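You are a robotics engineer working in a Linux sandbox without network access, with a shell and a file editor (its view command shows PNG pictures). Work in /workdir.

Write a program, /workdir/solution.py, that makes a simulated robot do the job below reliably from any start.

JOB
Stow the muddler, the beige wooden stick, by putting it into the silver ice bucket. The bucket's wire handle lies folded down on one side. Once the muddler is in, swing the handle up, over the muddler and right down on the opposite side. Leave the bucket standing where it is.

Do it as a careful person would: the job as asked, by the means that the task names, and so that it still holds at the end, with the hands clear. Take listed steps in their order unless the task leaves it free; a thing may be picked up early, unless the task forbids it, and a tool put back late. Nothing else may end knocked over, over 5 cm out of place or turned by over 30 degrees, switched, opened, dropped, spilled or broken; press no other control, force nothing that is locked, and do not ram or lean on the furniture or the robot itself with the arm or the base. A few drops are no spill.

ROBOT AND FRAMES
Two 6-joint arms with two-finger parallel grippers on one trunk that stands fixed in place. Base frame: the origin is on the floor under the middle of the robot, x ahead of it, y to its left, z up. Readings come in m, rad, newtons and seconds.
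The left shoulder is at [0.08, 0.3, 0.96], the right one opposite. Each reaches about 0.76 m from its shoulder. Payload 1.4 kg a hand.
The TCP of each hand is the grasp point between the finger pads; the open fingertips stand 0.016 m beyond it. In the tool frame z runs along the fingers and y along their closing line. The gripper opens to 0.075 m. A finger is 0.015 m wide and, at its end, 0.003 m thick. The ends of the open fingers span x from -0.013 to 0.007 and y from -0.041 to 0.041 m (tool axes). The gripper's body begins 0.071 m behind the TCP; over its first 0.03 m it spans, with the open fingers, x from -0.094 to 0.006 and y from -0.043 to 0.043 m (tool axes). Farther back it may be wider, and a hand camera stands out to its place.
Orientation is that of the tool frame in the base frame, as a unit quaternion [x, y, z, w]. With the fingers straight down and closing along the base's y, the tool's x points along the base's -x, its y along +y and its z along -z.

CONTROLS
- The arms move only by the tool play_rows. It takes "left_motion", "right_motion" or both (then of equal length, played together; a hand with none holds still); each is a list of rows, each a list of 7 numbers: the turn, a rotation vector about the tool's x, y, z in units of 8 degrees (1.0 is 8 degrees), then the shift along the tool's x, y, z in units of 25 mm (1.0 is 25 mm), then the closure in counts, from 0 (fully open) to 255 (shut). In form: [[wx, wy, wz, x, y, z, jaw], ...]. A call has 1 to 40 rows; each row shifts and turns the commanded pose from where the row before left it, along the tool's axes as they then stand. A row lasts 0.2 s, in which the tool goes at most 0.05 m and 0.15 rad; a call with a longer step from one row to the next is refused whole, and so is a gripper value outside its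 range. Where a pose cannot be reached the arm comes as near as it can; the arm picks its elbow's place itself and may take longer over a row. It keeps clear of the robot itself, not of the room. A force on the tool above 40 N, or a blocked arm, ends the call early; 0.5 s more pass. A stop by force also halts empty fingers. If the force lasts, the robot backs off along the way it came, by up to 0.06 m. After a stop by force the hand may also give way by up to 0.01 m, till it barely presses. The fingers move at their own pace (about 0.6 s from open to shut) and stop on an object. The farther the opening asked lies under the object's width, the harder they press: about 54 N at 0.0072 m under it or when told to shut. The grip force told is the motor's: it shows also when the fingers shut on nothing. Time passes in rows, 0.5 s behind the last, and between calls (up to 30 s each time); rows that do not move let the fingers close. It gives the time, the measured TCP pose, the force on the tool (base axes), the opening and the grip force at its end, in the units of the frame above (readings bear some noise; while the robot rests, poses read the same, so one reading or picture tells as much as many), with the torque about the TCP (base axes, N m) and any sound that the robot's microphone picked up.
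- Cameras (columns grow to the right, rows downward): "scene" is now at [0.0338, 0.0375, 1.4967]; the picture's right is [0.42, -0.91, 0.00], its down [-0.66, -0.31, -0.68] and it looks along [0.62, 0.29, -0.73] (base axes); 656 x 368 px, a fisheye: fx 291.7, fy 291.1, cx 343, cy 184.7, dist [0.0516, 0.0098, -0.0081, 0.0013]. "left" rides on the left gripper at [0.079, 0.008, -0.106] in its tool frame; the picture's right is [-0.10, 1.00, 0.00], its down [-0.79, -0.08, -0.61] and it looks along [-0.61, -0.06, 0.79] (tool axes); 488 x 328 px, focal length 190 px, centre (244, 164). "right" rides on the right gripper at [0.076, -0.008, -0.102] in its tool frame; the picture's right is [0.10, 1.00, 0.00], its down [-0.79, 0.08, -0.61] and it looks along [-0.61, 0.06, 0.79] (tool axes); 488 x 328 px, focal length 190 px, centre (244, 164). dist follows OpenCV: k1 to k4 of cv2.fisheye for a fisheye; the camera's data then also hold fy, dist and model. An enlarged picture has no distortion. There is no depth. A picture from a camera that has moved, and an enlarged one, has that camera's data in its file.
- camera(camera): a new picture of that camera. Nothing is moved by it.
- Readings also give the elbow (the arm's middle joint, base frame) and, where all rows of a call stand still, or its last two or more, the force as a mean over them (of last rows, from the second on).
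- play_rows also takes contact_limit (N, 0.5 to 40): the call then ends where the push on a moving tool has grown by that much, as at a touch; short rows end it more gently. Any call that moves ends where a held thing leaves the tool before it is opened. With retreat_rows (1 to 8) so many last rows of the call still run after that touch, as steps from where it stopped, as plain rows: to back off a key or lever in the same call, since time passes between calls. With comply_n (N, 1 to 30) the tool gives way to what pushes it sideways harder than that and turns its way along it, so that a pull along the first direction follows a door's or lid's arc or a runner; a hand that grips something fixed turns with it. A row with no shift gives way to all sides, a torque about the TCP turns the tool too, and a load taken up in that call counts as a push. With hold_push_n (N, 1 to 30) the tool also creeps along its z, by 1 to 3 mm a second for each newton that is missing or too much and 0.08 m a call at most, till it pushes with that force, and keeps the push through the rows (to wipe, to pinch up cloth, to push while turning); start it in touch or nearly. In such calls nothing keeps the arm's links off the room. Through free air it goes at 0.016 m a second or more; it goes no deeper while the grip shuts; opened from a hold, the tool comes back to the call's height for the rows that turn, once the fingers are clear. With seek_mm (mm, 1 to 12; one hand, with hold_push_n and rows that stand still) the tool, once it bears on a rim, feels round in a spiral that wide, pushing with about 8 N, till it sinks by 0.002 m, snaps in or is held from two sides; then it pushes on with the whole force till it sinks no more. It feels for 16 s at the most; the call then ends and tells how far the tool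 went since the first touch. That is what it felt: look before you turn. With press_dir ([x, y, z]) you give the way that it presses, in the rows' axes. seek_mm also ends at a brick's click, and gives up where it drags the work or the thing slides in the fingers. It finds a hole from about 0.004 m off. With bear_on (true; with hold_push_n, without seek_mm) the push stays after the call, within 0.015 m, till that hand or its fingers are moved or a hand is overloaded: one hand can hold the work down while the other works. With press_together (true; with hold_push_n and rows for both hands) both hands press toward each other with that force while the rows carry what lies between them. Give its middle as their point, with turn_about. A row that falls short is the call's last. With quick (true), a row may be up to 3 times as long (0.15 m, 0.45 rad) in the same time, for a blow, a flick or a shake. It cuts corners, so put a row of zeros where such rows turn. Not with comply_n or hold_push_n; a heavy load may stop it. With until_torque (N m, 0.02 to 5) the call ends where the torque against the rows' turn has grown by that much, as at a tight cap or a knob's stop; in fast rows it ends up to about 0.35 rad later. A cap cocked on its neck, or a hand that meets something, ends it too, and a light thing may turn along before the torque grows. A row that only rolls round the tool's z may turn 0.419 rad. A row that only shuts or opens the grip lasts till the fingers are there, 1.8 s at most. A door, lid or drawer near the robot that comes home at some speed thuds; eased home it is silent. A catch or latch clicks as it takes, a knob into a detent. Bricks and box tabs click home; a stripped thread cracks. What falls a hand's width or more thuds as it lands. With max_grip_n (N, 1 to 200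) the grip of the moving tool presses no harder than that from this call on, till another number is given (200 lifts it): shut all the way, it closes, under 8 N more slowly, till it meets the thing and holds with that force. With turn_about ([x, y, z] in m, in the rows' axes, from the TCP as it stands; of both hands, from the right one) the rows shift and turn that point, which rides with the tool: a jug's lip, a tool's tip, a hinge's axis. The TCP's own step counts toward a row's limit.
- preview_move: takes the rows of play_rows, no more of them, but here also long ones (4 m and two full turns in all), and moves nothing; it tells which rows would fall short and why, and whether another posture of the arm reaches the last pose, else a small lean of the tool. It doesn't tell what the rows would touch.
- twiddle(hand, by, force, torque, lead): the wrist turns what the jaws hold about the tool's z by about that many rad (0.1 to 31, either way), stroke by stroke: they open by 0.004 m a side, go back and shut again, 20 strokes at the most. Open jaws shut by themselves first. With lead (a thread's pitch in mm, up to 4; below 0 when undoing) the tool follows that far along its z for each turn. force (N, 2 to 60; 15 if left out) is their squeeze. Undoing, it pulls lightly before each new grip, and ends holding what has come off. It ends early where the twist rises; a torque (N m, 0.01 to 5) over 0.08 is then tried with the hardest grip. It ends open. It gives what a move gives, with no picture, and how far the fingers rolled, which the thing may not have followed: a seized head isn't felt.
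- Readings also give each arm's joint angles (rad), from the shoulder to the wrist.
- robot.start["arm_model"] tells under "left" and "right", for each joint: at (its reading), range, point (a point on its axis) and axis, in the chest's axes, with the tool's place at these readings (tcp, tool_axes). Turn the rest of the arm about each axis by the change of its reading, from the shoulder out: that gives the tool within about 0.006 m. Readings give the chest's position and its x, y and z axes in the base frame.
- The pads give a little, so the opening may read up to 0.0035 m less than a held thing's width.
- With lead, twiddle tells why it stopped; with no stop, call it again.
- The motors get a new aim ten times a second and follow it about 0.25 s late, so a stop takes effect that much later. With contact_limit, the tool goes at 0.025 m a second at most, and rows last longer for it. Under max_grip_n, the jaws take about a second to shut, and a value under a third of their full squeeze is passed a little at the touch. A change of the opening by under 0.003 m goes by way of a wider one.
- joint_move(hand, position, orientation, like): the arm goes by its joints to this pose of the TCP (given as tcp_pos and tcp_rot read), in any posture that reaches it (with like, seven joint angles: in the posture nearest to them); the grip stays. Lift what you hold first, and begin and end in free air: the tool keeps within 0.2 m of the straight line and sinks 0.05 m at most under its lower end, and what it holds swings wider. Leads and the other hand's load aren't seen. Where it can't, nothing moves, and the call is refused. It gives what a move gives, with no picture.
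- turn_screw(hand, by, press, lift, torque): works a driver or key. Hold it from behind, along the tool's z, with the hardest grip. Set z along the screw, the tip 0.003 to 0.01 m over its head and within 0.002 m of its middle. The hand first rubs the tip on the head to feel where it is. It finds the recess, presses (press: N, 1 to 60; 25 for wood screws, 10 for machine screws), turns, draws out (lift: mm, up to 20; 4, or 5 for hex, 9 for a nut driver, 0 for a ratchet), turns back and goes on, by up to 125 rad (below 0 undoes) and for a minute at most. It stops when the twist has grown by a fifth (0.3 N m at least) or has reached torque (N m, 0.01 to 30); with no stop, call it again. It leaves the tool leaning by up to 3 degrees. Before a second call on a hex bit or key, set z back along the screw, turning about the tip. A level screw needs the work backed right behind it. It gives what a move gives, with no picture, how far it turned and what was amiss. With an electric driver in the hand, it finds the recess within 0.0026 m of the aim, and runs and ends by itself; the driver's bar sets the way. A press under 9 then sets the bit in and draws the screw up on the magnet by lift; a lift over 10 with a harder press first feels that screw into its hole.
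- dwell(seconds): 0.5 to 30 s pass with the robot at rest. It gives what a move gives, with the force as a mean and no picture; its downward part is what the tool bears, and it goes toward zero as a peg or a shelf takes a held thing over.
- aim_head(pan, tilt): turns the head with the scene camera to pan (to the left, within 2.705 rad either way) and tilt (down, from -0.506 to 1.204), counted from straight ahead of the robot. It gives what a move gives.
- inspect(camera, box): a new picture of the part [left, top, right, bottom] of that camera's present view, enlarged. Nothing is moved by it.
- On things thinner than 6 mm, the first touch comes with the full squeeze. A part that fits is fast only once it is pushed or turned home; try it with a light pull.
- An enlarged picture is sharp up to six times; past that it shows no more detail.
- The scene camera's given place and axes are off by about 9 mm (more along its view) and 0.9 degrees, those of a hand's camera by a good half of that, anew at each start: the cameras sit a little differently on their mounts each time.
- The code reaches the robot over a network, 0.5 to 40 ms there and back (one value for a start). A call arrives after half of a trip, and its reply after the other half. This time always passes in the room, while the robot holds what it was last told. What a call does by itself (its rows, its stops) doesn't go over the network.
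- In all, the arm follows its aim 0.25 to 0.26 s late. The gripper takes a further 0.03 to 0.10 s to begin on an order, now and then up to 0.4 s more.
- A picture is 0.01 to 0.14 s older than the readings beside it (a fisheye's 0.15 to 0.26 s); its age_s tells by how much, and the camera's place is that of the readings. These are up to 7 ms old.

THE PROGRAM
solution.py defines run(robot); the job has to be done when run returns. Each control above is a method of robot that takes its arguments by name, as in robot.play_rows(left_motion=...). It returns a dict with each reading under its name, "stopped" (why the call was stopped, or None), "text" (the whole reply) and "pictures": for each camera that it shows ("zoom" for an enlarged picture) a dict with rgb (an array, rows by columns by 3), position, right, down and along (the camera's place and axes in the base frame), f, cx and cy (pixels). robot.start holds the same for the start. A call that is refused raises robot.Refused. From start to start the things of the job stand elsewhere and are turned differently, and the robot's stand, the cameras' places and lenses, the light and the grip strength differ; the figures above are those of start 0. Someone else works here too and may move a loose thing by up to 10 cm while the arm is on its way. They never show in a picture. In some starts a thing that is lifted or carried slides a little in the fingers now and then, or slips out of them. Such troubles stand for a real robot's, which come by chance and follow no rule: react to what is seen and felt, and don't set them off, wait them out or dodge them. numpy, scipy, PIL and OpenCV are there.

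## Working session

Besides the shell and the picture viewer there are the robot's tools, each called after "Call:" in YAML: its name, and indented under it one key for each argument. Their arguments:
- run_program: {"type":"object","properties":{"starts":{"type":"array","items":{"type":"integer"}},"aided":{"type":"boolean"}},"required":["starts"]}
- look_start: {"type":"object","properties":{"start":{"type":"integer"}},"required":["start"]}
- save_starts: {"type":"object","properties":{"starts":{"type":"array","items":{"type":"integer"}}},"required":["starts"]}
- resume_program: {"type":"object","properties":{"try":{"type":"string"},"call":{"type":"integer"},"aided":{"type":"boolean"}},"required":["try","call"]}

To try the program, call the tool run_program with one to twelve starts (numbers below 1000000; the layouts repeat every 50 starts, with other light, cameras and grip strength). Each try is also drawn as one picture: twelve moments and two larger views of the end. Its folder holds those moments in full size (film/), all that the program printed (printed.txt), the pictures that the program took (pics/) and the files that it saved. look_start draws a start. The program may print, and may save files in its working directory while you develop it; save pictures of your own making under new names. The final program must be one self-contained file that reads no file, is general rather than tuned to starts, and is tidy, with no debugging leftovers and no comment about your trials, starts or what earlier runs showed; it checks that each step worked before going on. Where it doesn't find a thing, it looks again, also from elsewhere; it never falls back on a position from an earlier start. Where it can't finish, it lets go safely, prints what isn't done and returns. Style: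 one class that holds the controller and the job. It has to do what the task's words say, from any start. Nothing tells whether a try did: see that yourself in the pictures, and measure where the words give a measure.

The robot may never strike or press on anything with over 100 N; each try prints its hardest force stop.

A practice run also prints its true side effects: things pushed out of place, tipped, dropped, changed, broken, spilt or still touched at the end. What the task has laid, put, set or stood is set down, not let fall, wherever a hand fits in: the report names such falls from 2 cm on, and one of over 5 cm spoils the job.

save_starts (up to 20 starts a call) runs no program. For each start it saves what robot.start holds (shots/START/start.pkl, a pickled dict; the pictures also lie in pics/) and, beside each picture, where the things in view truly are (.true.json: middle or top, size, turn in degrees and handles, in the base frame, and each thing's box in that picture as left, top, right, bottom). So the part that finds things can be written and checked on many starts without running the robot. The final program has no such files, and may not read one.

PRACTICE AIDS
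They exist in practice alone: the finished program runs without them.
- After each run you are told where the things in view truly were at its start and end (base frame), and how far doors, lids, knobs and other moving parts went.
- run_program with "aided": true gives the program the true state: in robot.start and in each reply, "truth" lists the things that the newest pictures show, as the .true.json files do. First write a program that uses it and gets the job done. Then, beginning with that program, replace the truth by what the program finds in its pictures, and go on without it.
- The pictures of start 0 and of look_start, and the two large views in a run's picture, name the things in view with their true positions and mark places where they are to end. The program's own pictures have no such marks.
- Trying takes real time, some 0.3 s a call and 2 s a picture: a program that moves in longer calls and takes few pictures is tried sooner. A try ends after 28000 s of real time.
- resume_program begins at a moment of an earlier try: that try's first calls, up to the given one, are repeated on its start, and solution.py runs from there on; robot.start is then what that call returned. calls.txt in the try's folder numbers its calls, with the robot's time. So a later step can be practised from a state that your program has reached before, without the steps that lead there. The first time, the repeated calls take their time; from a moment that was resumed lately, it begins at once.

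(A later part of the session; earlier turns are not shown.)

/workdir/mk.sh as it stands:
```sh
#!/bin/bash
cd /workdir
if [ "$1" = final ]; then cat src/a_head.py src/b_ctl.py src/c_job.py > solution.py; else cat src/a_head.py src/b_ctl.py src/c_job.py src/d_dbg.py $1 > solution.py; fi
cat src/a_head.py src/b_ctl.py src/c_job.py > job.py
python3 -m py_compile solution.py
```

```bash
cd /workdir && cat src/b_ctl.py
```

```text
class MuddlerJob:
    """Controls the two arms and does the job."""

    def __init__(self, robot):
        self.robot, self.reading = robot, robot.start
        self.troubles = RuntimeError, robot.Refused
        # For each arm: the pose last sent, the joints meant by it, and what was added for friction and sag.
        self.sent, self.aim, self.lead, self.trim = {}, {}, {}, {}
        self.rebase()
        self.adrift = set()                             # arms whose commanded pose is known only roughly
        self.gap = {hand: OPEN for hand in SIDE}
        self.held = {}                                  # hand: the muddler in its tool axes
        self.lens_shift = {hand: np.zeros(3) for hand in SIDE}
        self.white = {}
        # Learnt from looks at the bucket: each arm's joint errors and lens depth, then the bucket's place.
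        self.state = np.zeros(16)
        self.spread = np.diag(np.r_[BIAS_SPREAD, DEPTH_SPREAD, BIAS_SPREAD, DEPTH_SPREAD, 0, 0]**2)
        self.bias = {hand: self.state[first:first + 6] for hand, first in FIRST_STATE.items()}
        self.looked_from = {}
        self.edge = None                                # how far ahead the counter begins
        self.side = None                                # azimuth at which the handle lies folded at first
        self.lifted = False                             # whether the handle has been taken from that side
        self.setbacks = 0                               # in the present step
        self.misses = 0                                 # of the wire, each answered by reaching deeper
        self.random = np.random.default_rng(0)

    # ---------------------------------------------------------------------------------- state

    @property
    def bucket(self):
        """The middle of the handle's hinge."""
        return np.r_[self.state[-2:], HINGE]

    def read_pose(self, hand):
        turn = Rotation.from_quat(self.reading[hand + "_tcp_rot"])
        return np.array(self.reading[hand + "_tcp_pos"]), turn.as_matrix()

    def joints(self, hand):
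        return inverse(hand, *self.read_pose(hand)) + self.bias[hand]

    def pose(self, hand):
        """The TCP and tool axes as they truly are, by the learnt joint errors."""
        return forward(hand, self.joints(hand))[:2]

    def aimed(self, hand):
        """The true pose that the last move was meant to reach."""
        return forward(hand, self.aim[hand] + self.bias[hand])[:2]

    def holding(self, hand):
        return 0.011 < self.reading[hand + "_finger_gap"] < 0.034

    def held_stick(self, hand):
        (position, axes), (middle, axis) = self.pose(hand), self.held[hand]
        return position + axes @ middle, axes @ axis

    def note_hold(self, hand, stick):
        position, axes = self.pose(hand)
        self.held[hand] = (stick[0] - position) @ axes, stick[1] @ axes

    # ---------------------------------------------------------------------- reach and clearance

    def margin(self, hand, joints):
        """How far the joints are from the ends of their ranges."""
        joints = joints - self.bias[hand]
        return np.minimum(joints - LOW, HIGH - joints).min(-1)

    def off_things(self, points, folded=True):
        """Distance from the bucket's wall and folded handle, the row of glassware and the trunk."""
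        radius, height = norm((points - self.bucket)[..., :2]), points[..., 2] - HINGE
        up = np.clip(height, BASE, RIM_TOP - 0.003)
        glassware = (self.edge or np.inf) + GLASSWARE_BEHIND_EDGE
        distances = [np.hypot(radius - BASE_RADIUS - WALL_SLOPE * (up - BASE), height - up) - 0.004,
                     np.maximum(glassware - points[..., 0], points[..., 2] - GLASSWARE_TOP), points[..., 0] - 0.16]
        if folded:
            distances.append(np.hypot(radius - WIRE_RADIUS + 0.004, height + 0.002) - 0.006)
        return np.min(distances, 0)

    def body(self, hand, joints, gap, hold=None):
        """Points of the hand, what it holds and the forearm, and the thickness around each."""
        position, axes, (elbow, pitch, yaw) = forward(hand, joints)
        local = hand_points(gap)
        thickness = np.clip((TIP - local[:, 2]) * 0.1, 0, 0.008)
        if hold is not None:
            local, thickness = np.vstack([local, stick_points(hold)]), np.r_[thickness, [0.014] * 11]
        arm = np.stack([yaw] + [pitch + (elbow - pitch) * share for share in (0, 0.2, 0.4)], -2)
        return np.concatenate([carried(position, axes, local), arm], -2), np.r_[thickness, [0.045] * 4]

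    def room(self, hand, joints):
        """Clearance of a travelling arm from everything, the counter and the other arm included."""
        points, thickness = self.body(hand, joints, self.reading[hand + "_finger_gap"], self.held.get(hand))
        other = OTHER[hand]
        others, bulk = self.body(other, self.joints(other), self.reading[other + "_finger_gap"], self.held.get(other))
        distance = np.minimum(self.off_things(points), points[..., 2] - COUNTER - 0.015)
        for group in (bulk < 0.02, bulk >= 0.02):
            distance = np.minimum(distance, nearest(points, others[group]) - bulk[group].max())
        return (distance - thickness).min(-1)

    # --------------------------------------------------------------------------------- motion

    def rebase(self):
        """Takes the measured poses for the commanded ones, as the robot does after a stop."""
        for hand in SIDE:
            self.sent[hand] = self.read_pose(hand)
            self.aim[hand] = inverse(hand, *self.sent[hand])
            self.lead[hand], self.trim[hand] = np.zeros((2, 6))

    def anchor(self, hand):
        """Names the aim outright, since rows count from a commanded pose that cannot be read."""
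        position, axes, _ = forward(hand, self.aim[hand])
        self.reading = self.robot.joint_move(hand=hand, position=position.tolist(),
                                             orientation=Rotation.from_matrix(axes).as_quat().tolist())
        self.sent[hand] = position, axes
        self.lead[hand], self.trim[hand] = np.zeros((2, 6))
        self.adrift.remove(hand)

    def play(self, hand, rows, **options):
        """Plays rows; raises if they are cut short or the muddler is lost."""
        try:
            self.reading = self.robot.play_rows(**{hand + "_motion": rows}, **options)
            trouble = "out of reach" if "out of reach" in self.reading["text"] else self.reading["stopped"]
        except self.robot.Refused as refusal:
            trouble = f"refused ({refusal})"
        if trouble:
            self.rebase()
            self.adrift.update(SIDE)
        for holder in list(self.held):
            if not self.holding(holder):
                del self.held[holder]
                trouble = "the muddler slipped out of the fingers"
        if trouble:
            raise RuntimeError(f"a move of the {hand} arm failed: {trouble}")

    def grip(self, hand, gap, force=200):
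        """Sets the opening; at 0 the fingers shut and squeeze with up to that force."""
        self.gap[hand] = gap
        self.play(hand, [[0.0] * 6 + [255 * (1 - gap / OPEN)]] * (6 if gap == 0 else 2), max_grip_n=force)

    def follow(self, hand, path, speed=1.0, gaps=None):
        """Goes smoothly through a list of joints, leading each joint by what its friction holds back."""
        path = np.vstack([self.aim[hand], np.clip(path - self.bias[hand], LOW, HIGH)])
        gaps = np.full(len(path), self.gap[hand]) if gaps is None else np.r_[self.gap[hand], gaps]
        position, axes, _ = forward(hand, path)
        turn = Rotation.from_matrix(np.swapaxes(axes[:-1], 1, 2) @ axes[1:]).magnitude()
        swing = np.abs(np.diff(path, axis=0)).max(1)
        times = np.max([norm(np.diff(position, axis=0)) / 0.15, turn / 0.45, swing / 0.45], 0)
        times = np.r_[0, np.cumsum(times + 1e-6)] / speed
        share = np.linspace(0, 1, int(1.5 * times[-1] / 0.2) + 4)[1:]
        moments = share**2 * (3 - 2 * share) * times[-1]
        steps = np.stack([np.interp(moments, times, column) for column in (*path.T, gaps)], 1)
        rows, anchor = [], path[0].copy()
        for *joints, gap in steps:
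            moved = np.abs(joints - anchor) > 0.0015
            self.lead[hand] = np.where(moved, np.sign(joints - anchor) * LAG, self.lead[hand])
            anchor = np.where(moved, joints, anchor)
            if abs(gap - self.gap[hand]) >= 0.004:
                self.gap[hand] = float(gap)
            (old, old_axes), new = self.sent[hand], forward(hand, joints + self.lead[hand] + self.trim[hand])[:2]
            turn = Rotation.from_matrix(old_axes.T @ new[1]).as_rotvec() / np.radians(8)
            rows.append([*turn.tolist(), *((new[0] - old) @ old_axes / 0.025).tolist(),
                         255 * (1 - self.gap[hand] / OPEN)])
            self.sent[hand] = new
        self.aim[hand] = path[-1]
        for first in range(0, len(rows), 40):
            self.play(hand, rows[first:first + 40])
        if self.aimed(hand)[0][2] > COUNTER + 0.025:
            error = np.clip(path[-1] - inverse(hand, *self.read_pose(hand)), -0.015, 0.015)
            self.trim[hand] += 0.5 * error * (np.abs(path[-1] - path[0]) > 0.02)

    def slide(self, hand, position, axes=None, speed=0.4, gap=None):
        """Moves the tool in a straight line, changing the opening on the way if one is given."""
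        start, start_axes = self.aimed(hand)
        share = np.linspace(0, 1, 13)[1:, None]
        turn = np.zeros(3) if axes is None else Rotation.from_matrix(start_axes.T @ axes).as_rotvec()
        axes = start_axes @ Rotation.from_rotvec(share * turn).as_matrix()
        path = inverse(hand, start + share * (position - start), axes)
        if self.margin(hand, path).min() < -0.2:
            raise RuntimeError(f"the {hand} arm cannot reach")
        gaps = None if gap is None else self.gap[hand] + share[:, 0] * (gap - self.gap[hand])
        self.follow(hand, path, speed, gaps)

    def back_off(self, hand, distance, speed=0.4, way=None):
        """Draws the hand back along its fingers, or another way, as far as the arm allows."""
        position, axes = self.pose(hand)
        way = -axes[:, 2] if way is None else way
        path = inverse(hand, position + np.linspace(0, distance, 13)[:, None] * way, axes)
        self.follow(hand, path[self.margin(hand, path) > -0.1], speed)

    def travel(self, hand, goal, speed=1.0):
        """Goes to the goal joints on a curve that keeps clear of things, a load over the counter."""
        start, share = self.aim[hand] + self.bias[hand], np.linspace(0, 1, 25)[:, None]
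        straight, bend, scatter = start + share * (goal - start), np.zeros((2, 6)), 0.5
        bulges = np.hstack([share * (1 - share)**2, share**2 * (1 - share)]) * 6.75
        needed = min(0.008, self.room(hand, np.array([start, goal])).min() - 0.003)
        for turn in range(14):
            trials = bend + self.random.normal(0, scatter, (40, 2, 6)) * np.linspace(0, 1, 40)[:, None, None]
            paths = straight + bulges @ (trials if turn else trials[:1])
            room, margin = self.room(hand, paths), self.margin(hand, paths)
            cost = norm(np.diff(paths, axis=1)).sum(1) + (np.maximum(0.03 - room, 0)**2).sum(1) * 1000
            cost += np.maximum(0.05 - margin, 0).sum(1) * 10
            if hand in self.held:
                position, axes, _ = forward(hand, paths)
                cost += np.maximum(self.edge + 0.07 - (position + axes @ self.held[hand][0])[..., 0], 0).sum(1) * 2
            best = cost.argmin()
            bend, scatter = trials[best], max(scatter * 0.8, 0.12)
            clear = room[best].min() >= needed and margin[best, 1:-1].min() > -0.02
            if clear and (turn >= 6 or turn == 0 and room[0].min() > 0.03 and hand not in self.held):
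                break
        else:
            raise RuntimeError(f"no free way for the {hand} arm")
        self.follow(hand, paths[best, 1:], speed)
        if hand in self.adrift:
            with suppress(self.robot.Refused):
                self.anchor(hand)

    def park(self, hand, further=0.0):
        """Goes where the arm hides nothing of the work and its fingertips show against the counter."""
        axes = pointing(np.array(0.0), np.radians(70), np.array(0.0))
        self.travel(hand, inverse(hand, np.array([0.44, (0.43 + further) * SIDE[hand], 1.0]), axes))

    # --------------------------------------------------------------------------------- seeing

    def look(self, camera, box=None):
        """A picture, or an enlarged part; a hand's comes with its true place and a mask of the gripper."""
        if box is None:
            picture = dict(self.robot.camera(camera=camera)["pictures"][camera])
        else:
            picture = dict(self.robot.inspect(camera=camera, box=[int(edge) for edge in box])["pictures"]["zoom"])
        if camera not in self.white:
            self.white[camera] = white_point(picture)
        picture["white"] = self.white[camera]
        if camera in SIDE:
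            (read, read_axes), (position, axes) = self.read_pose(camera), self.pose(camera)
            shift = self.lens_shift[camera] + TO_TIPS * self.state[FIRST_STATE[camera] + 6]
            picture["position"] = position + axes @ ((picture["position"] - read) @ read_axes + shift)
            for name in ("right", "down", "along"):
                picture[name] = axes @ (picture[name] @ read_axes)
            mask, pad = np.zeros(picture["rgb"].shape[:2], np.uint8), [0, self.reading[camera + "_finger_gap"] / 2, 0]
            palm = np.array([[0.007, y, z] for y in (0, 0.05) for z in (-0.056, -0.085)] + [[-0.094, 0, -0.06]])
            for part in (FINGER_END + pad, FINGER_ROOT + pad, palm):
                for side in (-1, 1):
                    outline = project(picture, carried(position, axes, part * [1, side, 1]))
                    cv2.fillConvexPoly(mask, cv2.convexHull(np.round(outline).astype(np.int32)), 1)
            picture["gripper"] = ndimage.binary_dilation(mask, iterations=3)
        return picture

    def look_closer(self, overview, point, radius):
        """An enlarged scene picture around a point."""
        pixel, size = project(overview, point), overview["rgb"].shape[1::-1]
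        half = radius * overview["f"] / norm(point - overview["position"])
        return self.look("scene", [*np.maximum(pixel - half, 0), *np.minimum(pixel + half, size)])

    def overviews(self):
        """Scene pictures, each with the head turned another way."""
        for pan, tilt in ((0.0, 0.85), (-0.4, 0.8), (0.4, 0.8), (0.0, 1.1)):
            self.reading = self.robot.aim_head(pan=pan, tilt=tilt)
            yield self.look("scene")

    def calibrate_lens(self, hand):
        """Finds where the hand camera sits by looking at its own fingertips."""
        for further in (0.0, -0.06, 0.05):
            self.park(hand, further)
            self.look(hand)
            picture = self.look(hand, [164, 100, 324, 208])
            del picture["gripper"]
            shift = fingertip_shift(picture, *self.pose(hand), self.reading[hand + "_finger_gap"])
            if shift is not None:
                self.lens_shift[hand] = shift
                return

    def find_bucket(self):
        """Finds the bucket and the counter's edge with the head camera; gives the evidence of folded wire."""
        x, y = combinations(np.arange(0.4, 0.82, 0.006), np.arange(-0.3, 0.42, 0.006))
        for overview in self.overviews():
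            centre = likeliest_bucket(overview, np.stack([x, y, np.full(len(x), HINGE)], 1))
            picture = self.look_closer(overview, centre - 0.05 * UP, 0.165)
            change, _, share = fit_bucket(picture, centre, np.diag([0.015**2] * 6), centre)
            if share < 0.5:
                continue
            centre = centre + change[:3]
            if norm(centre[:2] - self.state[-2:]) > 0.045:
                self.state[-2:] = centre[:2]
                self.spread[-2:] = self.spread[:, -2:] = 0
                self.spread[-2:, -2:] = 0.012**2 * np.eye(2)
            self.edge = self.edge or counter_edge(overview, centre)
            return wire_evidence(picture, centre, change[3:])
        raise RuntimeError("the ice bucket is not to be seen")

    def lens_over_rim(self, hand, position, axes):
        return (position + axes @ (LENS + self.lens_shift[hand]))[2] - HINGE - RIM_TOP

    def sight_bucket(self, hand):
        """Looks at the bucket with a hand camera and corrects its place and that arm's joint errors.

        Gives the evidence of folded wire, or None if the rim is seen edge-on or isn't recognised.
        """
        if self.lens_over_rim(hand, *self.pose(hand)) < 0.022:
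            return None
        picture, joints, own = self.look(hand), self.joints(hand), FIRST_STATE[hand] + np.arange(6)
        self.spread[own, own] += 0.001**2 + 0.003**2 * np.abs(joints - self.looked_from.get(hand, joints))
        self.spread[-2:, -2:] += 0.0007**2 * np.eye(2)
        position, axes, _ = forward(hand, joints)
        moved, moved_axes, _ = forward(hand, joints + 1e-5 * np.eye(6))
        turns = Rotation.from_matrix(moved_axes @ axes.T).as_rotvec()
        effect = np.zeros((6, len(self.state)))
        effect[:, own] = -np.hstack([moved - position + np.cross(turns, self.bucket - position), turns]).T / 1e-5
        effect[:3, own[-1] + 1], effect[:2, -2:] = -axes @ TO_TIPS, np.eye(2)
        best = (0, None)
        for width, joint_doubt, needed, enough in ((0, 0, 0.6, 0.25), (0.03, 0.01, 0.7, 0), (0.12, 0, 0.85, 0)):
            offsets = [np.arange(-extent, extent + 1e-6, 0.005) for extent in (width, width, min(width, 0.02))]
            start = likeliest_bucket(picture, self.bucket + np.stack(combinations(*offsets), 1))
            prior = self.spread.copy()
            prior[own, own] += joint_doubt**2
            prior[-2:, -2:] += (0.4 * width)**2 * np.eye(2)
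            spread = effect @ prior @ effect.T + np.diag([0.0012**2] * 3 + [0.01**2] * 3)
            change, left, share = fit_bucket(picture, self.bucket, spread, start, self.side)
            if share - needed > best[0]:
                best = share - needed, (prior, spread, change, left)
            if best[0] > enough:
                break
        else:
            return None
        prior, spread, change, left = best[1]
        evidence = wire_evidence(picture, self.bucket + change[:3], change[3:])
        gain = prior @ effect.T @ np.linalg.inv(spread)
        self.state += gain @ change
        self.spread = prior - gain @ (spread - left) @ gain.T
        self.looked_from[hand] = joints
        return evidence

    def check_bucket(self, hand):
        """Makes sure that the bucket stands where it is expected, by the head if the hand sees too little."""
        expected = self.bucket
        if self.sight_bucket(hand) is None:
            self.find_bucket()
        if norm(self.bucket - expected) > 0.02:
            raise RuntimeError("the bucket is not where it was")

    def viewpoints(self, hand):
        """Postures in which the hand camera looks down at the bucket's opening."""
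        *turns, distance = combinations(degrees(-90, 90, 10), degrees(10, 80, 10), degrees(-180, 170, 10),
                                        [0.2, 0.25, 0.3])
        axes = pointing(*turns)
        sight = axes @ [-0.26, 0, 0.97]
        joints = inverse(hand, self.bucket - axes @ LENS - sight * distance[:, None], axes)
        joints = joints[(self.margin(hand, joints) > 0.12) & (sight[:, 2] < -0.45)]
        return joints[self.room(hand, joints) > 0.03]

    def survey(self, hand, looks):
        """Looks at the bucket in postures that differ as much as they can; gives the evidence of wire."""
        done, evidence = [self.joints(hand)], []
        for _ in range(looks + 2):
            joints = self.viewpoints(hand)
            apart = nearest(joints, np.array(done))
            done.append(joints[apart.argmin() if len(done) == 1 else apart.argmax()])
            self.travel(hand, done[-1])
            evidence += [seen for seen in [self.sight_bucket(hand)] if seen is not None]
            if len(evidence) == looks:
                return sum(evidence)
        raise RuntimeError(f"the {hand} hand's camera does not find the bucket")

    def find_muddler(self):
        """The muddler on the counter, by the head camera; None if it isn't there."""
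        for overview in self.overviews():
            for middle, axis in lying_sticks(overview)[:2]:
                if norm((middle - self.bucket)[:2]) < 0.06:
                    continue
                picture = self.look_closer(overview, middle, 0.16)
                fits = [fit_stick(picture, (middle, way * axis), (0.012, 0.012, 0.2, 0.03), 0.03) for way in (1, -1)]
                (middle, axis), share = max(fits, key=lambda fit: fit[1])
                if share > 0.5:
                    return np.r_[middle[:2], COUNTER + 0.013], unit(axis * [1, 1, 0])
        return None

    def sight_stick(self, hand, stick, spread, reach):
        """The muddler as a hand camera sees it, if it is near the guess; else None."""
        stick, share = fit_stick(self.look(hand), stick, spread, reach)
        return stick if share > 0.6 else None

    def check_hold(self, hand):
        """Sees how the muddler now lies in the fingers."""
        stick = self.sight_stick(hand, self.held_stick(hand), (0.006, 0.006, 0.12, 0.12), 0.035)
        if stick is not None:
            self.note_hold(hand, stick)
```

```bash
cd /workdir && cat src/c_job.py
```

```text
    # ------------------------------------------------------------------------ taking the muddler

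    def plan_pick(self, hand, stick):
        """The most upright grasp of the lying muddler that leaves one end free for the other hand."""
        slants = np.r_[degrees(35, 105, 5), degrees(-105, -35, 5)]
        choices = combinations([1, -1], np.arange(-0.08, 0.001, 0.02), slants, degrees(-50, 50, 5))
        _, station, slant, tilt = choices
        position, axes, rising = pick_pose(stick, *choices)
        joints = np.stack([inverse(hand, position + rising * height, axes) for height in (0, 0.05)], 1)
        margin = self.margin(hand, joints).min(1)
        able = np.flatnonzero(margin > 0.06)
        points, thickness = self.body(hand, joints[able], PICK_GAP)
        room = (self.off_things(points) - thickness).min((1, 2))
        height = (points[:, 0, thickness > 0.006, 2] - thickness[thickness > 0.006]).min(1) - COUNTER
        cost = (tilt / 0.35)**2 + ((station + 0.02) / 0.05)**2 + (np.abs(slant) - 1.3)**2
        cost = cost[able] + 0.1 / margin[able] + np.exp((0.015 - room) / 0.006) + np.exp((0.012 - height) / 0.005)
        cost += self.random.uniform(0, 2 * self.setbacks, len(cost))
        cost[(room < 0.005) | (height < 0.006)] = np.inf
        if not np.isfinite(cost).any():
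            return np.inf, None
        return cost.min(), [choice[able[cost.argmin()]] for choice in choices]

    def sight_lying(self, hand, stick):
        """The lying muddler as a hand camera sees it, if it is near the guess; else None."""
        picture, guess = self.look(hand), np.r_[stick[0][:2], COUNTER + 0.012]
        fits = [fit_stick(picture, (guess, way * stick[1]), (0.025, 0.004, 0.1, 0.015), 0.04) for way in (1, -1)]
        (middle, axis), share = max(fits, key=lambda fit: fit[1])
        return (middle, unit(axis * [1, 1, 0])) if share > 0.7 and abs(middle[2] - COUNTER - 0.013) < 0.02 else None

    def come_astride(self, hand, stick, plan):
        """Lowers the open hand over the muddler, looking at it on the way in case it is moved.

        Gives the muddler as last seen, and whether the hand got down around it.
        """
        self.grip(hand, PICK_GAP)
        for height in (0.05, 0.028, 0.0):
            position, axes, rising = pick_pose(stick, *plan)
            if self.margin(hand, inverse(hand, position, axes)) < -0.05:
                return stick, False
            if height == 0.05:
                self.travel(hand, inverse(hand, position + rising * height, axes))
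            elif height:
                self.slide(hand, position + rising * height, axes, 0.3)
            else:
                self.slide(hand, position - UP * (0.006 + 0.016 * abs(axes[2, 1])), axes, 0.2)
            expected, stick = stick, self.sight_lying(hand, stick)
            if stick is None:
                return None, False
            moved = stick_points(stick) - stick_points(expected)
            if np.hypot(norm(np.cross(moved, stick[1])), 0.35 * moved @ stick[1]).max() > 0.008 + 0.3 * height:
                return stick, False
        return stick, True

    def close_on(self, hand, stick):
        """Shuts slowly and in one go, as the muddler rolls; a tilted hand sinks with its lower fingertip."""
        position, axes = self.pose(hand)
        closing = axes[:, 1]
        sinking = UP * abs(closing[2]) * (PICK_GAP / 2 - PROFILE[:, 1].min())
        amiss = (stick[0] - position + sinking) @ closing
        centring = closing * [1, 1, 0] * amiss / (1 - closing[2]**2)
        self.slide(hand, self.aimed(hand)[0] + centring - 0.4 * sinking, speed=0.1)
        self.grip(hand, 0, 5)
        self.grip(hand, 0)

    def pick(self, hand, stick):
        """Lifts the muddler from the counter."""
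        for _ in range(3):
            plan = self.plan_pick(hand, stick)[1]
            if plan is None:
                raise RuntimeError("the muddler lies out of reach")
            stick, astride = self.come_astride(hand, stick, plan)
            if astride:
                self.close_on(hand, stick)
                if self.holding(hand):
                    self.note_hold(hand, stick)
                    self.back_off(hand, 0.05, 0.3, pick_pose(stick, *plan)[2])
                    self.check_hold(hand)
                    return
                self.grip(hand, PICK_GAP)
            if self.pose(hand)[0][2] < COUNTER + 0.045:
                self.back_off(hand, 0.05)
            if stick is None:
                break
        raise RuntimeError("the muddler could not be picked up")

    def plan_handover(self, giver, slant):
        """Joints for the giver, and the end and spin at which the other hand takes the muddler."""
        taker, (middle, axis) = OTHER[giver], self.held[giver]
        joints = self.random.uniform([-1, -0.6, 0.6, -1.35, -1.35, -1.9], [1, 1.4, 2.6, 1.35, 1.35, 1.9], (400000, 6))
        position, axes, _ = forward(giver, joints)
        centres = position + axes @ middle
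        near = np.all((centres > [self.edge + 0.01, -0.3, 0.9]) & (centres < [self.edge + 0.22, 0.3, 1.16]), 1)
        joints, position, axes, centres = (np.repeat(part[near], 6, 0) for part in (joints, position, axes, centres))
        end, spin = self.random.choice([1, -1], len(joints)), self.random.uniform(-np.pi, np.pi, len(joints))
        taking, taking_axes = end_pose((centres, axes @ axis), end, slant, spin)
        giving = np.stack([joints, inverse(giver, position - 0.045 * axes[..., 2], axes)], 1)
        taking = np.stack([inverse(taker, taking - back * taking_axes[..., 2], taking_axes) for back in (0, 0.05)], 1)
        margin = np.minimum(self.margin(giver, giving).min(1), self.margin(taker, taking).min(1))
        able = np.flatnonzero(margin > 0.12)[:3000]
        first, thickness = self.body(giver, giving[able, 0], PICK_GAP)
        second = self.body(taker, taking[able, 0], PICK_GAP)[0]
        apart = (nearest(first, second) - thickness).min(1) - 0.008
        room = np.inf
        for hand, poses, hold in ((giver, giving, self.held[giver]), (taker, taking, None)):
            points, thickness = self.body(hand, poses[able], PICK_GAP, hold)
            distance = np.minimum(self.off_things(points), points[..., 2] - COUNTER) - thickness
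            room = np.minimum(room, distance.min((1, 2)))
        cost = 0.3 / margin[able] + np.exp((0.025 - apart) / 0.008) + np.exp((0.025 - room) / 0.008)
        cost += (centres[able, 2] - COUNTER) / 0.1 + np.maximum(self.edge + 0.09 - centres[able, 0], 0) / 0.04
        if len(able) == 0 or cost.min() > 20:
            raise RuntimeError("no way to pass the muddler from hand to hand")
        best = able[cost.argmin()]
        return joints[best], end[best], spin[best]

    def hand_over(self, giver, slant):
        """Passes the muddler to the other hand, which takes it by one end."""
        taker = OTHER[giver]
        goal, end, spin = self.plan_handover(giver, slant)
        self.travel(giver, goal, 0.7)
        self.check_hold(giver)
        stick = self.held_stick(giver)
        self.grip(taker, PICK_GAP)
        for back in (0.05, 0.02, 0.0):
            position, axes = end_pose(stick, end, slant, spin)
            if back == 0.05:
                self.travel(taker, inverse(taker, position - back * axes[:, 2], axes))
            else:
                self.slide(taker, position - back * axes[:, 2], axes, 0.3)
            stick = self.sight_stick(taker, stick, (0.005, 0.005, 0.04, 0.04), 0.03) or stick
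        self.grip(taker, 0)
        if not self.holding(taker):
            raise RuntimeError(f"the {taker} hand missed the muddler")
        self.note_hold(taker, stick)
        del self.held[giver]
        self.grip(giver, PICK_GAP)
        self.back_off(giver, 0.045)
        self.park(giver)
        self.check_hold(taker)

    # ----------------------------------------------------------------------------- putting it in

    def let_go(self, hand):
        """Opens the fingers a little at first, so that the muddler settles between them."""
        del self.held[hand]
        self.grip(hand, self.reading[hand + "_finger_gap"] + 0.006)
        self.grip(hand, PICK_GAP)

    def plan_entry(self, hand, hold):
        """The cost of the best way to lean the muddler in, with its azimuth, spin, first and last lean."""
        choices = [choice[:, None] for choice in combinations(self.side + degrees(0, 300, 60), degrees(0, 355, 5),
                                                              degrees(35, 55, 10), degrees(22, 36, 2))]
        position, axes = entry_pose(hold, np.linspace(0, 1, 9), *choices)
        joints = inverse(hand, self.bucket + position, axes)
        leaving = inverse(hand, self.bucket + position[:, -1] - 0.04 * axes[:, -1, :, 2], axes[:, -1])
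        joints = np.concatenate([joints, leaving[:, None]], 1)
        margin = self.margin(hand, joints).min(1)
        able = np.flatnonzero(margin > 0.04)
        if len(able) == 0:
            return np.inf, None
        points, thickness = self.body(hand, joints[able, -4:], PICK_GAP)
        room = (self.off_things(points) - thickness).min((1, 2))
        first_lean, last_lean = (choice[able, 0] for choice in choices[2:])
        cost = 0.15 / margin[able] + np.exp((0.015 - room) / 0.006) + first_lean - 10 * (last_lean - 0.25)
        return cost.min(), [choice[able[cost.argmin()], 0] for choice in choices]

    def best_slant(self, hand):
        """How the muddler should point from the fingers, so that it can be put in."""
        def cost(slant):
            axis = np.array([np.sin(slant), 0, np.cos(slant)])
            return self.plan_entry(hand, (axis * (LENGTH / 2 - END_HOLD), axis))[0]
        slants = degrees(10, 40, 5)
        costs = np.array([cost(slant) for slant in slants])
        return slants[1 + np.argmin(costs[:-2] + costs[1:-1] + costs[2:])]

    def put_in(self, hand):
        """Leans the held muddler into the bucket, sets its foot down and lets go."""
        def path(*shares):
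            position, axes = entry_pose(self.held[hand], np.linspace(*shares, 8), *plan)
            return inverse(hand, self.bucket + position, axes)

        surveyed = False
        for _ in range(4):
            cost, plan = self.plan_entry(hand, self.held[hand])
            if cost > 20:
                raise RuntimeError("no way to lean the muddler into the bucket")
            self.travel(hand, path(0, 0)[0], 0.7)
            bucket, axis = self.bucket, self.held[hand][1]
            self.check_hold(hand)
            if self.sight_bucket(hand) is None and not surveyed:
                self.survey(hand, 1)
                surveyed = True
            elif norm(self.bucket - bucket) < 0.015 and norm(self.held[hand][1] - axis) < 0.1:
                break
        else:
            raise RuntimeError("the bucket or the muddler will not keep its place")
        self.follow(hand, path(0, 0.35), 0.4)
        self.check_hold(hand)
        self.sight_bucket(hand)
        self.follow(hand, path(0.35, 0.75), 0.3)
        self.sight_bucket(hand)
        self.follow(hand, path(0.75, 1), 0.15)
        self.let_go(hand)
        self.back_off(hand, 0.04)

    def lay_down(self, hand):
        """Lays the held muddler on the counter, as flat as the hand allows."""
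        middle, axis = self.held[hand]
        azimuth, spin, slope, x, y = combinations(degrees(0, 345, 15), degrees(0, 345, 15), degrees(-30, 30, 5),
                                                  [0.11, 0.15], SIDE[hand] * np.array([0.1, 0.2, 0.3, 0.4]))
        axes = around(turned(level(azimuth), UP, slope), spin) @ around(axis, np.array(0.0)).T
        height = COUNTER + 0.013 + np.abs(np.sin(slope)) * LENGTH / 2
        position = np.stack([self.edge + x, y, height], 1) - axes @ middle
        joints = np.stack([inverse(hand, position + height * UP, axes) for height in (0, 0.05)], 1)
        able = np.flatnonzero(self.margin(hand, joints).min(1) > 0.06)
        points, thickness = self.body(hand, joints[able, 0], PICK_GAP)
        able = able[((points[..., 2] - thickness).min(1) > COUNTER) & (self.room(hand, joints[able, 1]) > 0.015)]
        if len(able) == 0:
            raise RuntimeError("no place to lay the muddler down")
        best = able[np.argmin(np.abs(slope[able]) + 0.02 * norm(joints[able, 1] - self.joints(hand)))]
        self.travel(hand, joints[best, 1], 0.7)
        self.slide(hand, position[best] - 0.012 * UP, speed=0.2)
        self.let_go(hand)
        self.back_off(hand, 0.04)

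    def look_inside(self, hand):
        """Looks down into the bucket, from up to three places, and tells whether the muddler is there."""
        self.grip(hand, OPEN)
        joints = self.viewpoints(hand)
        position, axes, _ = forward(hand, joints)
        steepness = unit(position + axes @ LENS - self.bucket)[:, 2]
        cost = norm(joints - self.joints(hand)) - 20 * np.minimum(steepness, 0.96)
        for _ in range(3):
            goal = joints[cost.argmin()]
            cost += 3 * (norm(joints - goal) < 0.8)
            self.travel(hand, goal)
            self.sight_bucket(hand)
            picture = self.look(hand)
            opening = np.zeros(picture["gripper"].shape, np.uint8)
            rim = project(picture, self.bucket + RIM_TOP * UP + 0.082 * level(degrees(0, 350, 10)))
            cv2.fillConvexPoly(opening, cv2.convexHull(np.round(rim).astype(np.int32)), 1)
            if np.sum((wood_patches(picture)[0] > 0) & (opening > 0) & ~picture["gripper"]) > 150:
                return True
        return False

    # -------------------------------------------------------------------------------- the handle

    def swing_course(self, hand, along, flip):
        """The cheapest run of rolls and skews through the swing, for one hand and hold; None if there is none."""
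        roll, skew = combinations(degrees(-140, 60, 10), degrees(-60, 60, 12))
        near = (np.abs(roll[:, None] - roll) < 0.36) & (np.abs(skew[:, None] - skew) < 0.22)
        costs, courses, before, best = None, None, None, (np.inf, None)
        for tilt in SWING:
            position, axes = handle_pose(self.side, along, flip, tilt, roll, skew)
            joints = inverse(hand, self.bucket + position, axes)
            margin = self.margin(hand, joints)
            if tilt in SWING[[0, -1]]:
                backed_off = inverse(hand, self.bucket + position - 0.03 * axes[..., 2], axes)
                margin = np.minimum(margin, self.margin(hand, backed_off))
            able = margin > 0.08
            if tilt > 0.7:
                able &= (roll > -0.2) & (roll < 0.9) & (np.abs(skew) < 0.85)
            if costs is not None:
                able &= near[:, before[0]].any(1)
            able = np.flatnonzero(able)
            points, thickness = self.body(hand, joints[able], max(handle_gap(tilt), 0.012))
            room = self.off_things(points, folded=False) - thickness
            wire = self.bucket + wire_points(self.side, min(tilt, FOLDED), degrees(-90, 90, 6))[0]
            room = np.minimum(room, np.where(thickness > 0.004, nearest(points, wire) - thickness - 0.004, 1)).min(1)
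            cost = np.where(room > 0, 0.03 / margin[able] + 0.3 * np.exp(-np.maximum(room, 0) / 0.004), np.inf)
            too_steep = roll[able] - np.interp(tilt, [0.85, 1.6], [0, 0.7])
            if tilt > 0.7:
                cost += (np.maximum(too_steep, 0) / 0.25)**2
            if tilt > 1.2:
                cost += 2 * skew[able]**2 + 3 * too_steep**2
            course = able[:, None]
            if costs is not None and len(able):
                steps = nearest(joints[able][:, None], before[1][:, None, None]).T[0]**2
                totals = np.where(near[np.ix_(able, before[0])] & (steps < 0.35), costs + 2 * steps, np.inf)
                cost, course = cost + totals.min(1), np.hstack([courses[totals.argmin(1)], course])
            viable = np.isfinite(cost)
            if not viable.any():
                break
            costs, courses, before = cost[viable], course[viable], (able[viable], joints[able[viable]])
            if tilt < -0.7:
                total = costs.min() + 14 * (tilt - SWING[-1]) + 6 * (1 / np.cos(along) - 1)
                course = courses[costs.argmin()]
                best = min(best, (total, (hand, along, flip, SWING[:len(course)], roll[course], skew[course])),
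                           key=lambda entry: entry[0])
        return best

    def swing(self):
        """Raises the handle on a fingertip, then carries it over and down in a light pinch."""
        plans = [self.swing_course(hand, along, flip)
                 for hand in SIDE for along in degrees(-60, 60, 15) for flip in (1, -1)]
        plan = min(plans, key=lambda entry: entry[0])[1]
        if plan is None:
            raise RuntimeError("the handle is out of reach")
        hand, along, flip, tilts, rolls, skews = plan
        overlap, folded = OVERLAP + 0.0022 * (self.misses % 4), not self.lifted

        def poses(first, last):
            tilt = np.linspace(first, last, 30)
            roll, skew = (np.interp(-tilt, -tilts, ndimage.gaussian_filter1d(turns, 0.6)) for turns in (rolls, skews))
            position, axes = handle_pose(self.side, along, flip, tilt, roll, skew, overlap)
            return self.bucket + position, axes

        def start():
            return [part[0] for part in poses(tilts[0], tilts[0])]

        def check_pinch():
            """If the handle was left standing up, empty fingers go on and push it down."""
            if folded and self.reading[hand + "_finger_gap"] < 0.0015:
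                self.misses += 1
                raise RuntimeError("the handle is not between the fingers")

        self.park(OTHER[hand])
        self.grip(hand, float(handle_gap(tilts[0])))
        rise = np.clip(0.033 - self.lens_over_rim(hand, *start()), 0, 0.05)
        for back, up in ((0.04, 0.05), (0.028, rise), (0.014, 0.0)):
            position, axes = start()
            position = position - back * unit(axes[:, 2] * [1, 1, 0]) + up * UP
            if back == 0.04:
                self.travel(hand, inverse(hand, position, axes))
            else:
                self.slide(hand, position, axes, 0.3)
            self.check_bucket(hand)
        self.slide(hand, *start(), 0.2)
        self.lifted = True
        self.spread[-2:, -2:] += 0.006**2 * np.eye(2)
        self.follow(hand, inverse(hand, *poses(tilts[0], PINCH_AT + 0.01)), 0.2,
                    handle_gap(np.linspace(tilts[0], PINCH_AT + 0.01, 30)))
        self.grip(hand, 0, 2)
        check_pinch()
        self.follow(hand, inverse(hand, *poses(PINCH_AT, tilts[-1])), 0.4)
        check_pinch()
        self.grip(hand, 0.012)
        self.back_off(hand, 0.03, 0.2)

    # ----------------------------------------------------------------------------------- the job

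    def draw_back(self):
        """Opens the hands that hold nothing, backs them off whatever is near, and parks them."""
        for hand in SIDE:
            if hand not in self.held:
                if self.gap[hand] == 0:
                    self.grip(hand, self.reading[hand + "_finger_gap"] + 0.012)
                if self.room(hand, self.joints(hand)) < 0.005:
                    self.back_off(hand, 0.04)
                self.park(hand)

    def get_bearings(self):
        """Finds the bucket and the side on which its handle lies, with all cameras; the head's counts most."""
        evidence = 4 * self.find_bucket()
        self.side = handle_side(evidence)[0]
        for hand in SIDE:
            evidence += self.survey(hand, 3)
            self.park(hand)
        self.side = handle_side(evidence)[0]

    def prepare(self):
        """Calibrates cameras and arms on the fingertips and the bucket."""
        for hand in SIDE:
            self.calibrate_lens(hand)
        self.get_bearings()

    def stow(self):
        """Takes the muddler, from wherever it now is, and puts it in the bucket."""
        if not self.held:
            stick = self.find_muddler()
            if stick is None:
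                if self.look_inside("left"):
                    return
                raise RuntimeError("the muddler is not to be seen")
            self.pick(min(SIDE, key=lambda hand: self.plan_pick(hand, stick)[0] + 6 * (hand == "left")), stick)
        for _ in range(3):
            (hand,) = self.held
            if self.plan_entry(hand, self.held[hand])[0] < 8:
                break
            self.hand_over(hand, self.best_slant(OTHER[hand]))
        (hand,) = self.held
        self.put_in(hand)
        if not self.look_inside(hand):
            raise RuntimeError("the muddler is not seen in the bucket")

    def handle_at(self, side, tolerance):
        """Whether the head camera shows the handle folded down on that side."""
        self.draw_back()
        seen, agreement = handle_side(self.find_bucket())
        return agreement > 0.6 and np.cos(seen - side) > np.cos(tolerance)

    def fold_over(self):
        """Swings the handle over, after a new survey if the bucket may have been turned or moved."""
        self.lifted = self.lifted and not self.handle_at(self.side, 0.5)
        if not self.lifted and (self.setbacks or not self.handle_at(self.side, 0.2)):
            self.get_bearings()
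        self.swing()
        if not self.handle_at(self.side + np.pi, 0.5):
            raise RuntimeError("the handle does not lie on the other side")

    def attempt(self, step, tries):
        """Does a step, starting it afresh after each setback."""
        self.setbacks = 0
        while True:
            try:
                if self.setbacks:
                    self.draw_back()
                return step()
            except self.troubles:
                self.setbacks += 1
                if self.setbacks == tries:
                    raise

    def run(self):
        """Does the whole job, or lets go safely and says what is left."""
        undone = ["the muddler is not in the bucket", "the handle is not swung over"]
        try:
            self.attempt(self.prepare, 3)
            self.attempt(self.stow, 10)
            del undone[0]
            self.attempt(self.fold_over, 7)
            print("Done: the muddler is in the bucket and the handle lies on the other side.")
        except self.troubles as trouble:
            print(f"Not done: {'; '.join(undone)} ({trouble}).")
            for hand in list(self.held):
                with suppress(*self.troubles):
                    self.lay_down(hand)
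            with suppress(*self.troubles):
                self.draw_back()


def run(robot):
    MuddlerJob(robot).run()
```

```bash
cd /workdir && cp -r src src_v5 && ./mk.sh final && wc solution.py && grep -n -i -E "truth|pickle|open\(|debug|start ?[0-9]|trial|aided|log\(" solution.py; awk 'length>120' solution.py | wc -l; python3 -m pyflakes solution.py 2>&1 | head
```

```text
 1322  8317 70210 solution.py
257:    image = np.log(ndimage.gaussian_filter(grey, 0.6) + 0.25 * np.percentile(grey, 90) + 1)
701:            trials = bend + self.random.normal(0, scatter, (40, 2, 6)) * np.linspace(0, 1, 40)[:, None, None]
702:            paths = straight + bulges @ (trials if turn else trials[:1])
710:            bend, scatter = trials[best], max(scatter * 0.8, 0.12)
0
python3.13: No module named pyflakes
```

Call:
run_program:
  starts: [105,118]

```text
start 105: the program ran to its end; ended at 292 s after 110 calls; force stops 0; side effects: none; picture: runs/040_start105/film.png
truly, at the start (base frame, m): muddler middle [0.569, -0.284, 0.834], turned -140.0 degrees; ice bucket middle [0.572, 0.001, 0.915], turned -87.0 degrees; ice bucket handle middle [0.508, -0.001, 0.987], turned to 93.0 degrees (shut 93.0, open -93.0); garnish dish middle [0.795, 0.23, 0.835], turned -88.0 degrees; shot glass middle [0.785, 0.43, 0.85], turned -90.0 degrees; cocktail cherry middle [0.811, 0.3, 0.833], turned -90.0 degrees; cocktail cherry middle [0.811, 0.232, 0.833], turned 10.0 degrees
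truly, at the end (base frame, m): muddler middle [0.571, 0.004, 0.904], turned -57.0 degrees; ice bucket middle [0.577, 0.001, 0.915], turned -90.0 degrees; ice bucket handle middle [0.641, 0.002, 0.987], turned to -93.0 degrees (shut 93.0, open -93.0); shot glass middle [0.785, 0.43, 0.85], turned -90.0 degrees; shot glass middle [0.785, 0.51, 0.85], turned -90.0 degrees; tumbler middle [0.795, -0.45, 0.866], turned -90.0 degrees; jigger middle [0.78, -0.335, 0.864], turned -90.0 degrees; tumbler middle [0.807, -0.57, 0.866], turned -90.0 degrees; garnish dish middle [0.795, 0.23, 0.835], turned -88.0 degrees; cocktail cherry middle [0.779, 0.198, 0.833], turned 60.0 degrees
truly, parts that move: ice bucket handle turns from 93 (shut) to -93 (open) degrees: 93 at the start, -93 to 93 on the way, -93 at the end; top tool unit drawer slides from 0 (shut) to 475 (open) mm: 0 at the start, 0 to 0 on the way, 0 at the end; second tool unit drawer slides from 0 (shut) to 475 (open) mm: 0 at the start, 0 to 0 on the way, 0 at the end
Done: the muddler is in the bucket and the handle lies on the other side.

start 118: the program ran to its end; ended at 262 s after 97 calls; force stops 0; side effects: none; picture: runs/040_start118/film.png
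truly, at the start (base frame, m): muddler middle [0.623, -0.181, 0.834], turned 137.0 degrees; ice bucket middle [0.606, 0.082, 0.915], turned -94.0 degrees; ice bucket handle middle [0.542, 0.087, 0.987], turned to 93.0 degrees (shut 93.0, open -93.0); jigger middle [0.78, -0.285, 0.864], turned -90.0 degrees; garnish dish middle [0.795, 0.28, 0.835], turned -88.0 degrees; bar spoon middle [0.755, -0.096, 0.824], turned -88.0 degrees; top tool unit drawer middle [0.73, -0.172, 0.692], slid to 0.0 (shut 0.0, open 0.475); tumbler middle [0.795, -0.4, 0.866], turned -90.0 degrees; shot glass middle [0.785, 0.48, 0.85], turned -90.0 degrees
truly, at the end (base frame, m): muddler middle [0.598, 0.084, 0.909], turned -6.0 degrees; ice bucket middle [0.61, 0.082, 0.915], turned -95.0 degrees; ice bucket handle middle [0.674, 0.078, 0.987], turned to -93.0 degrees (shut 93.0, open -93.0); shot glass middle [0.785, 0.48, 0.85], turned -90.0 degrees; cocktail cherry middle [0.779, 0.316, 0.833], turned -40.0 degrees; tumbler middle [0.795, -0.4, 0.866], turned -90.0 degrees; shot glass middle [0.785, 0.56, 0.85], turned -90.0 degrees; jigger middle [0.78, -0.285, 0.864], turned -90.0 degrees; tumbler middle [0.807, -0.52, 0.866], turned -90.0 degrees; cocktail cherry middle [0.779, 0.248, 0.833], turned 60.0 degrees; garnish dish middle [0.795, 0.28, 0.835], turned -88.0 degrees; cocktail cherry middle [0.811, 0.282, 0.833], turned 10.0 degrees; tumbler middle [0.795, -0.64, 0.866], turned -90.0 degrees
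truly, parts that move: ice bucket handle turns from 93 (shut) to -93 (open) degrees: 93 at the start, -93 to 93 on the way, -93 at the end; top tool unit drawer slides from 0 (shut) to 475 (open) mm: 0 at the start, 0 to 0 on the way, 0 at the end; second tool unit drawer slides from 0 (shut) to 475 (open) mm: 0 at the start, 0 to 0 on the way, 0 at the end; third tool unit drawer slides from 0 (shut) to 475 (open) mm: 0 at the start, 0 to 0 on the way, 0 at the end
Done: the muddler is in the bucket and the handle lies on the other side.
```

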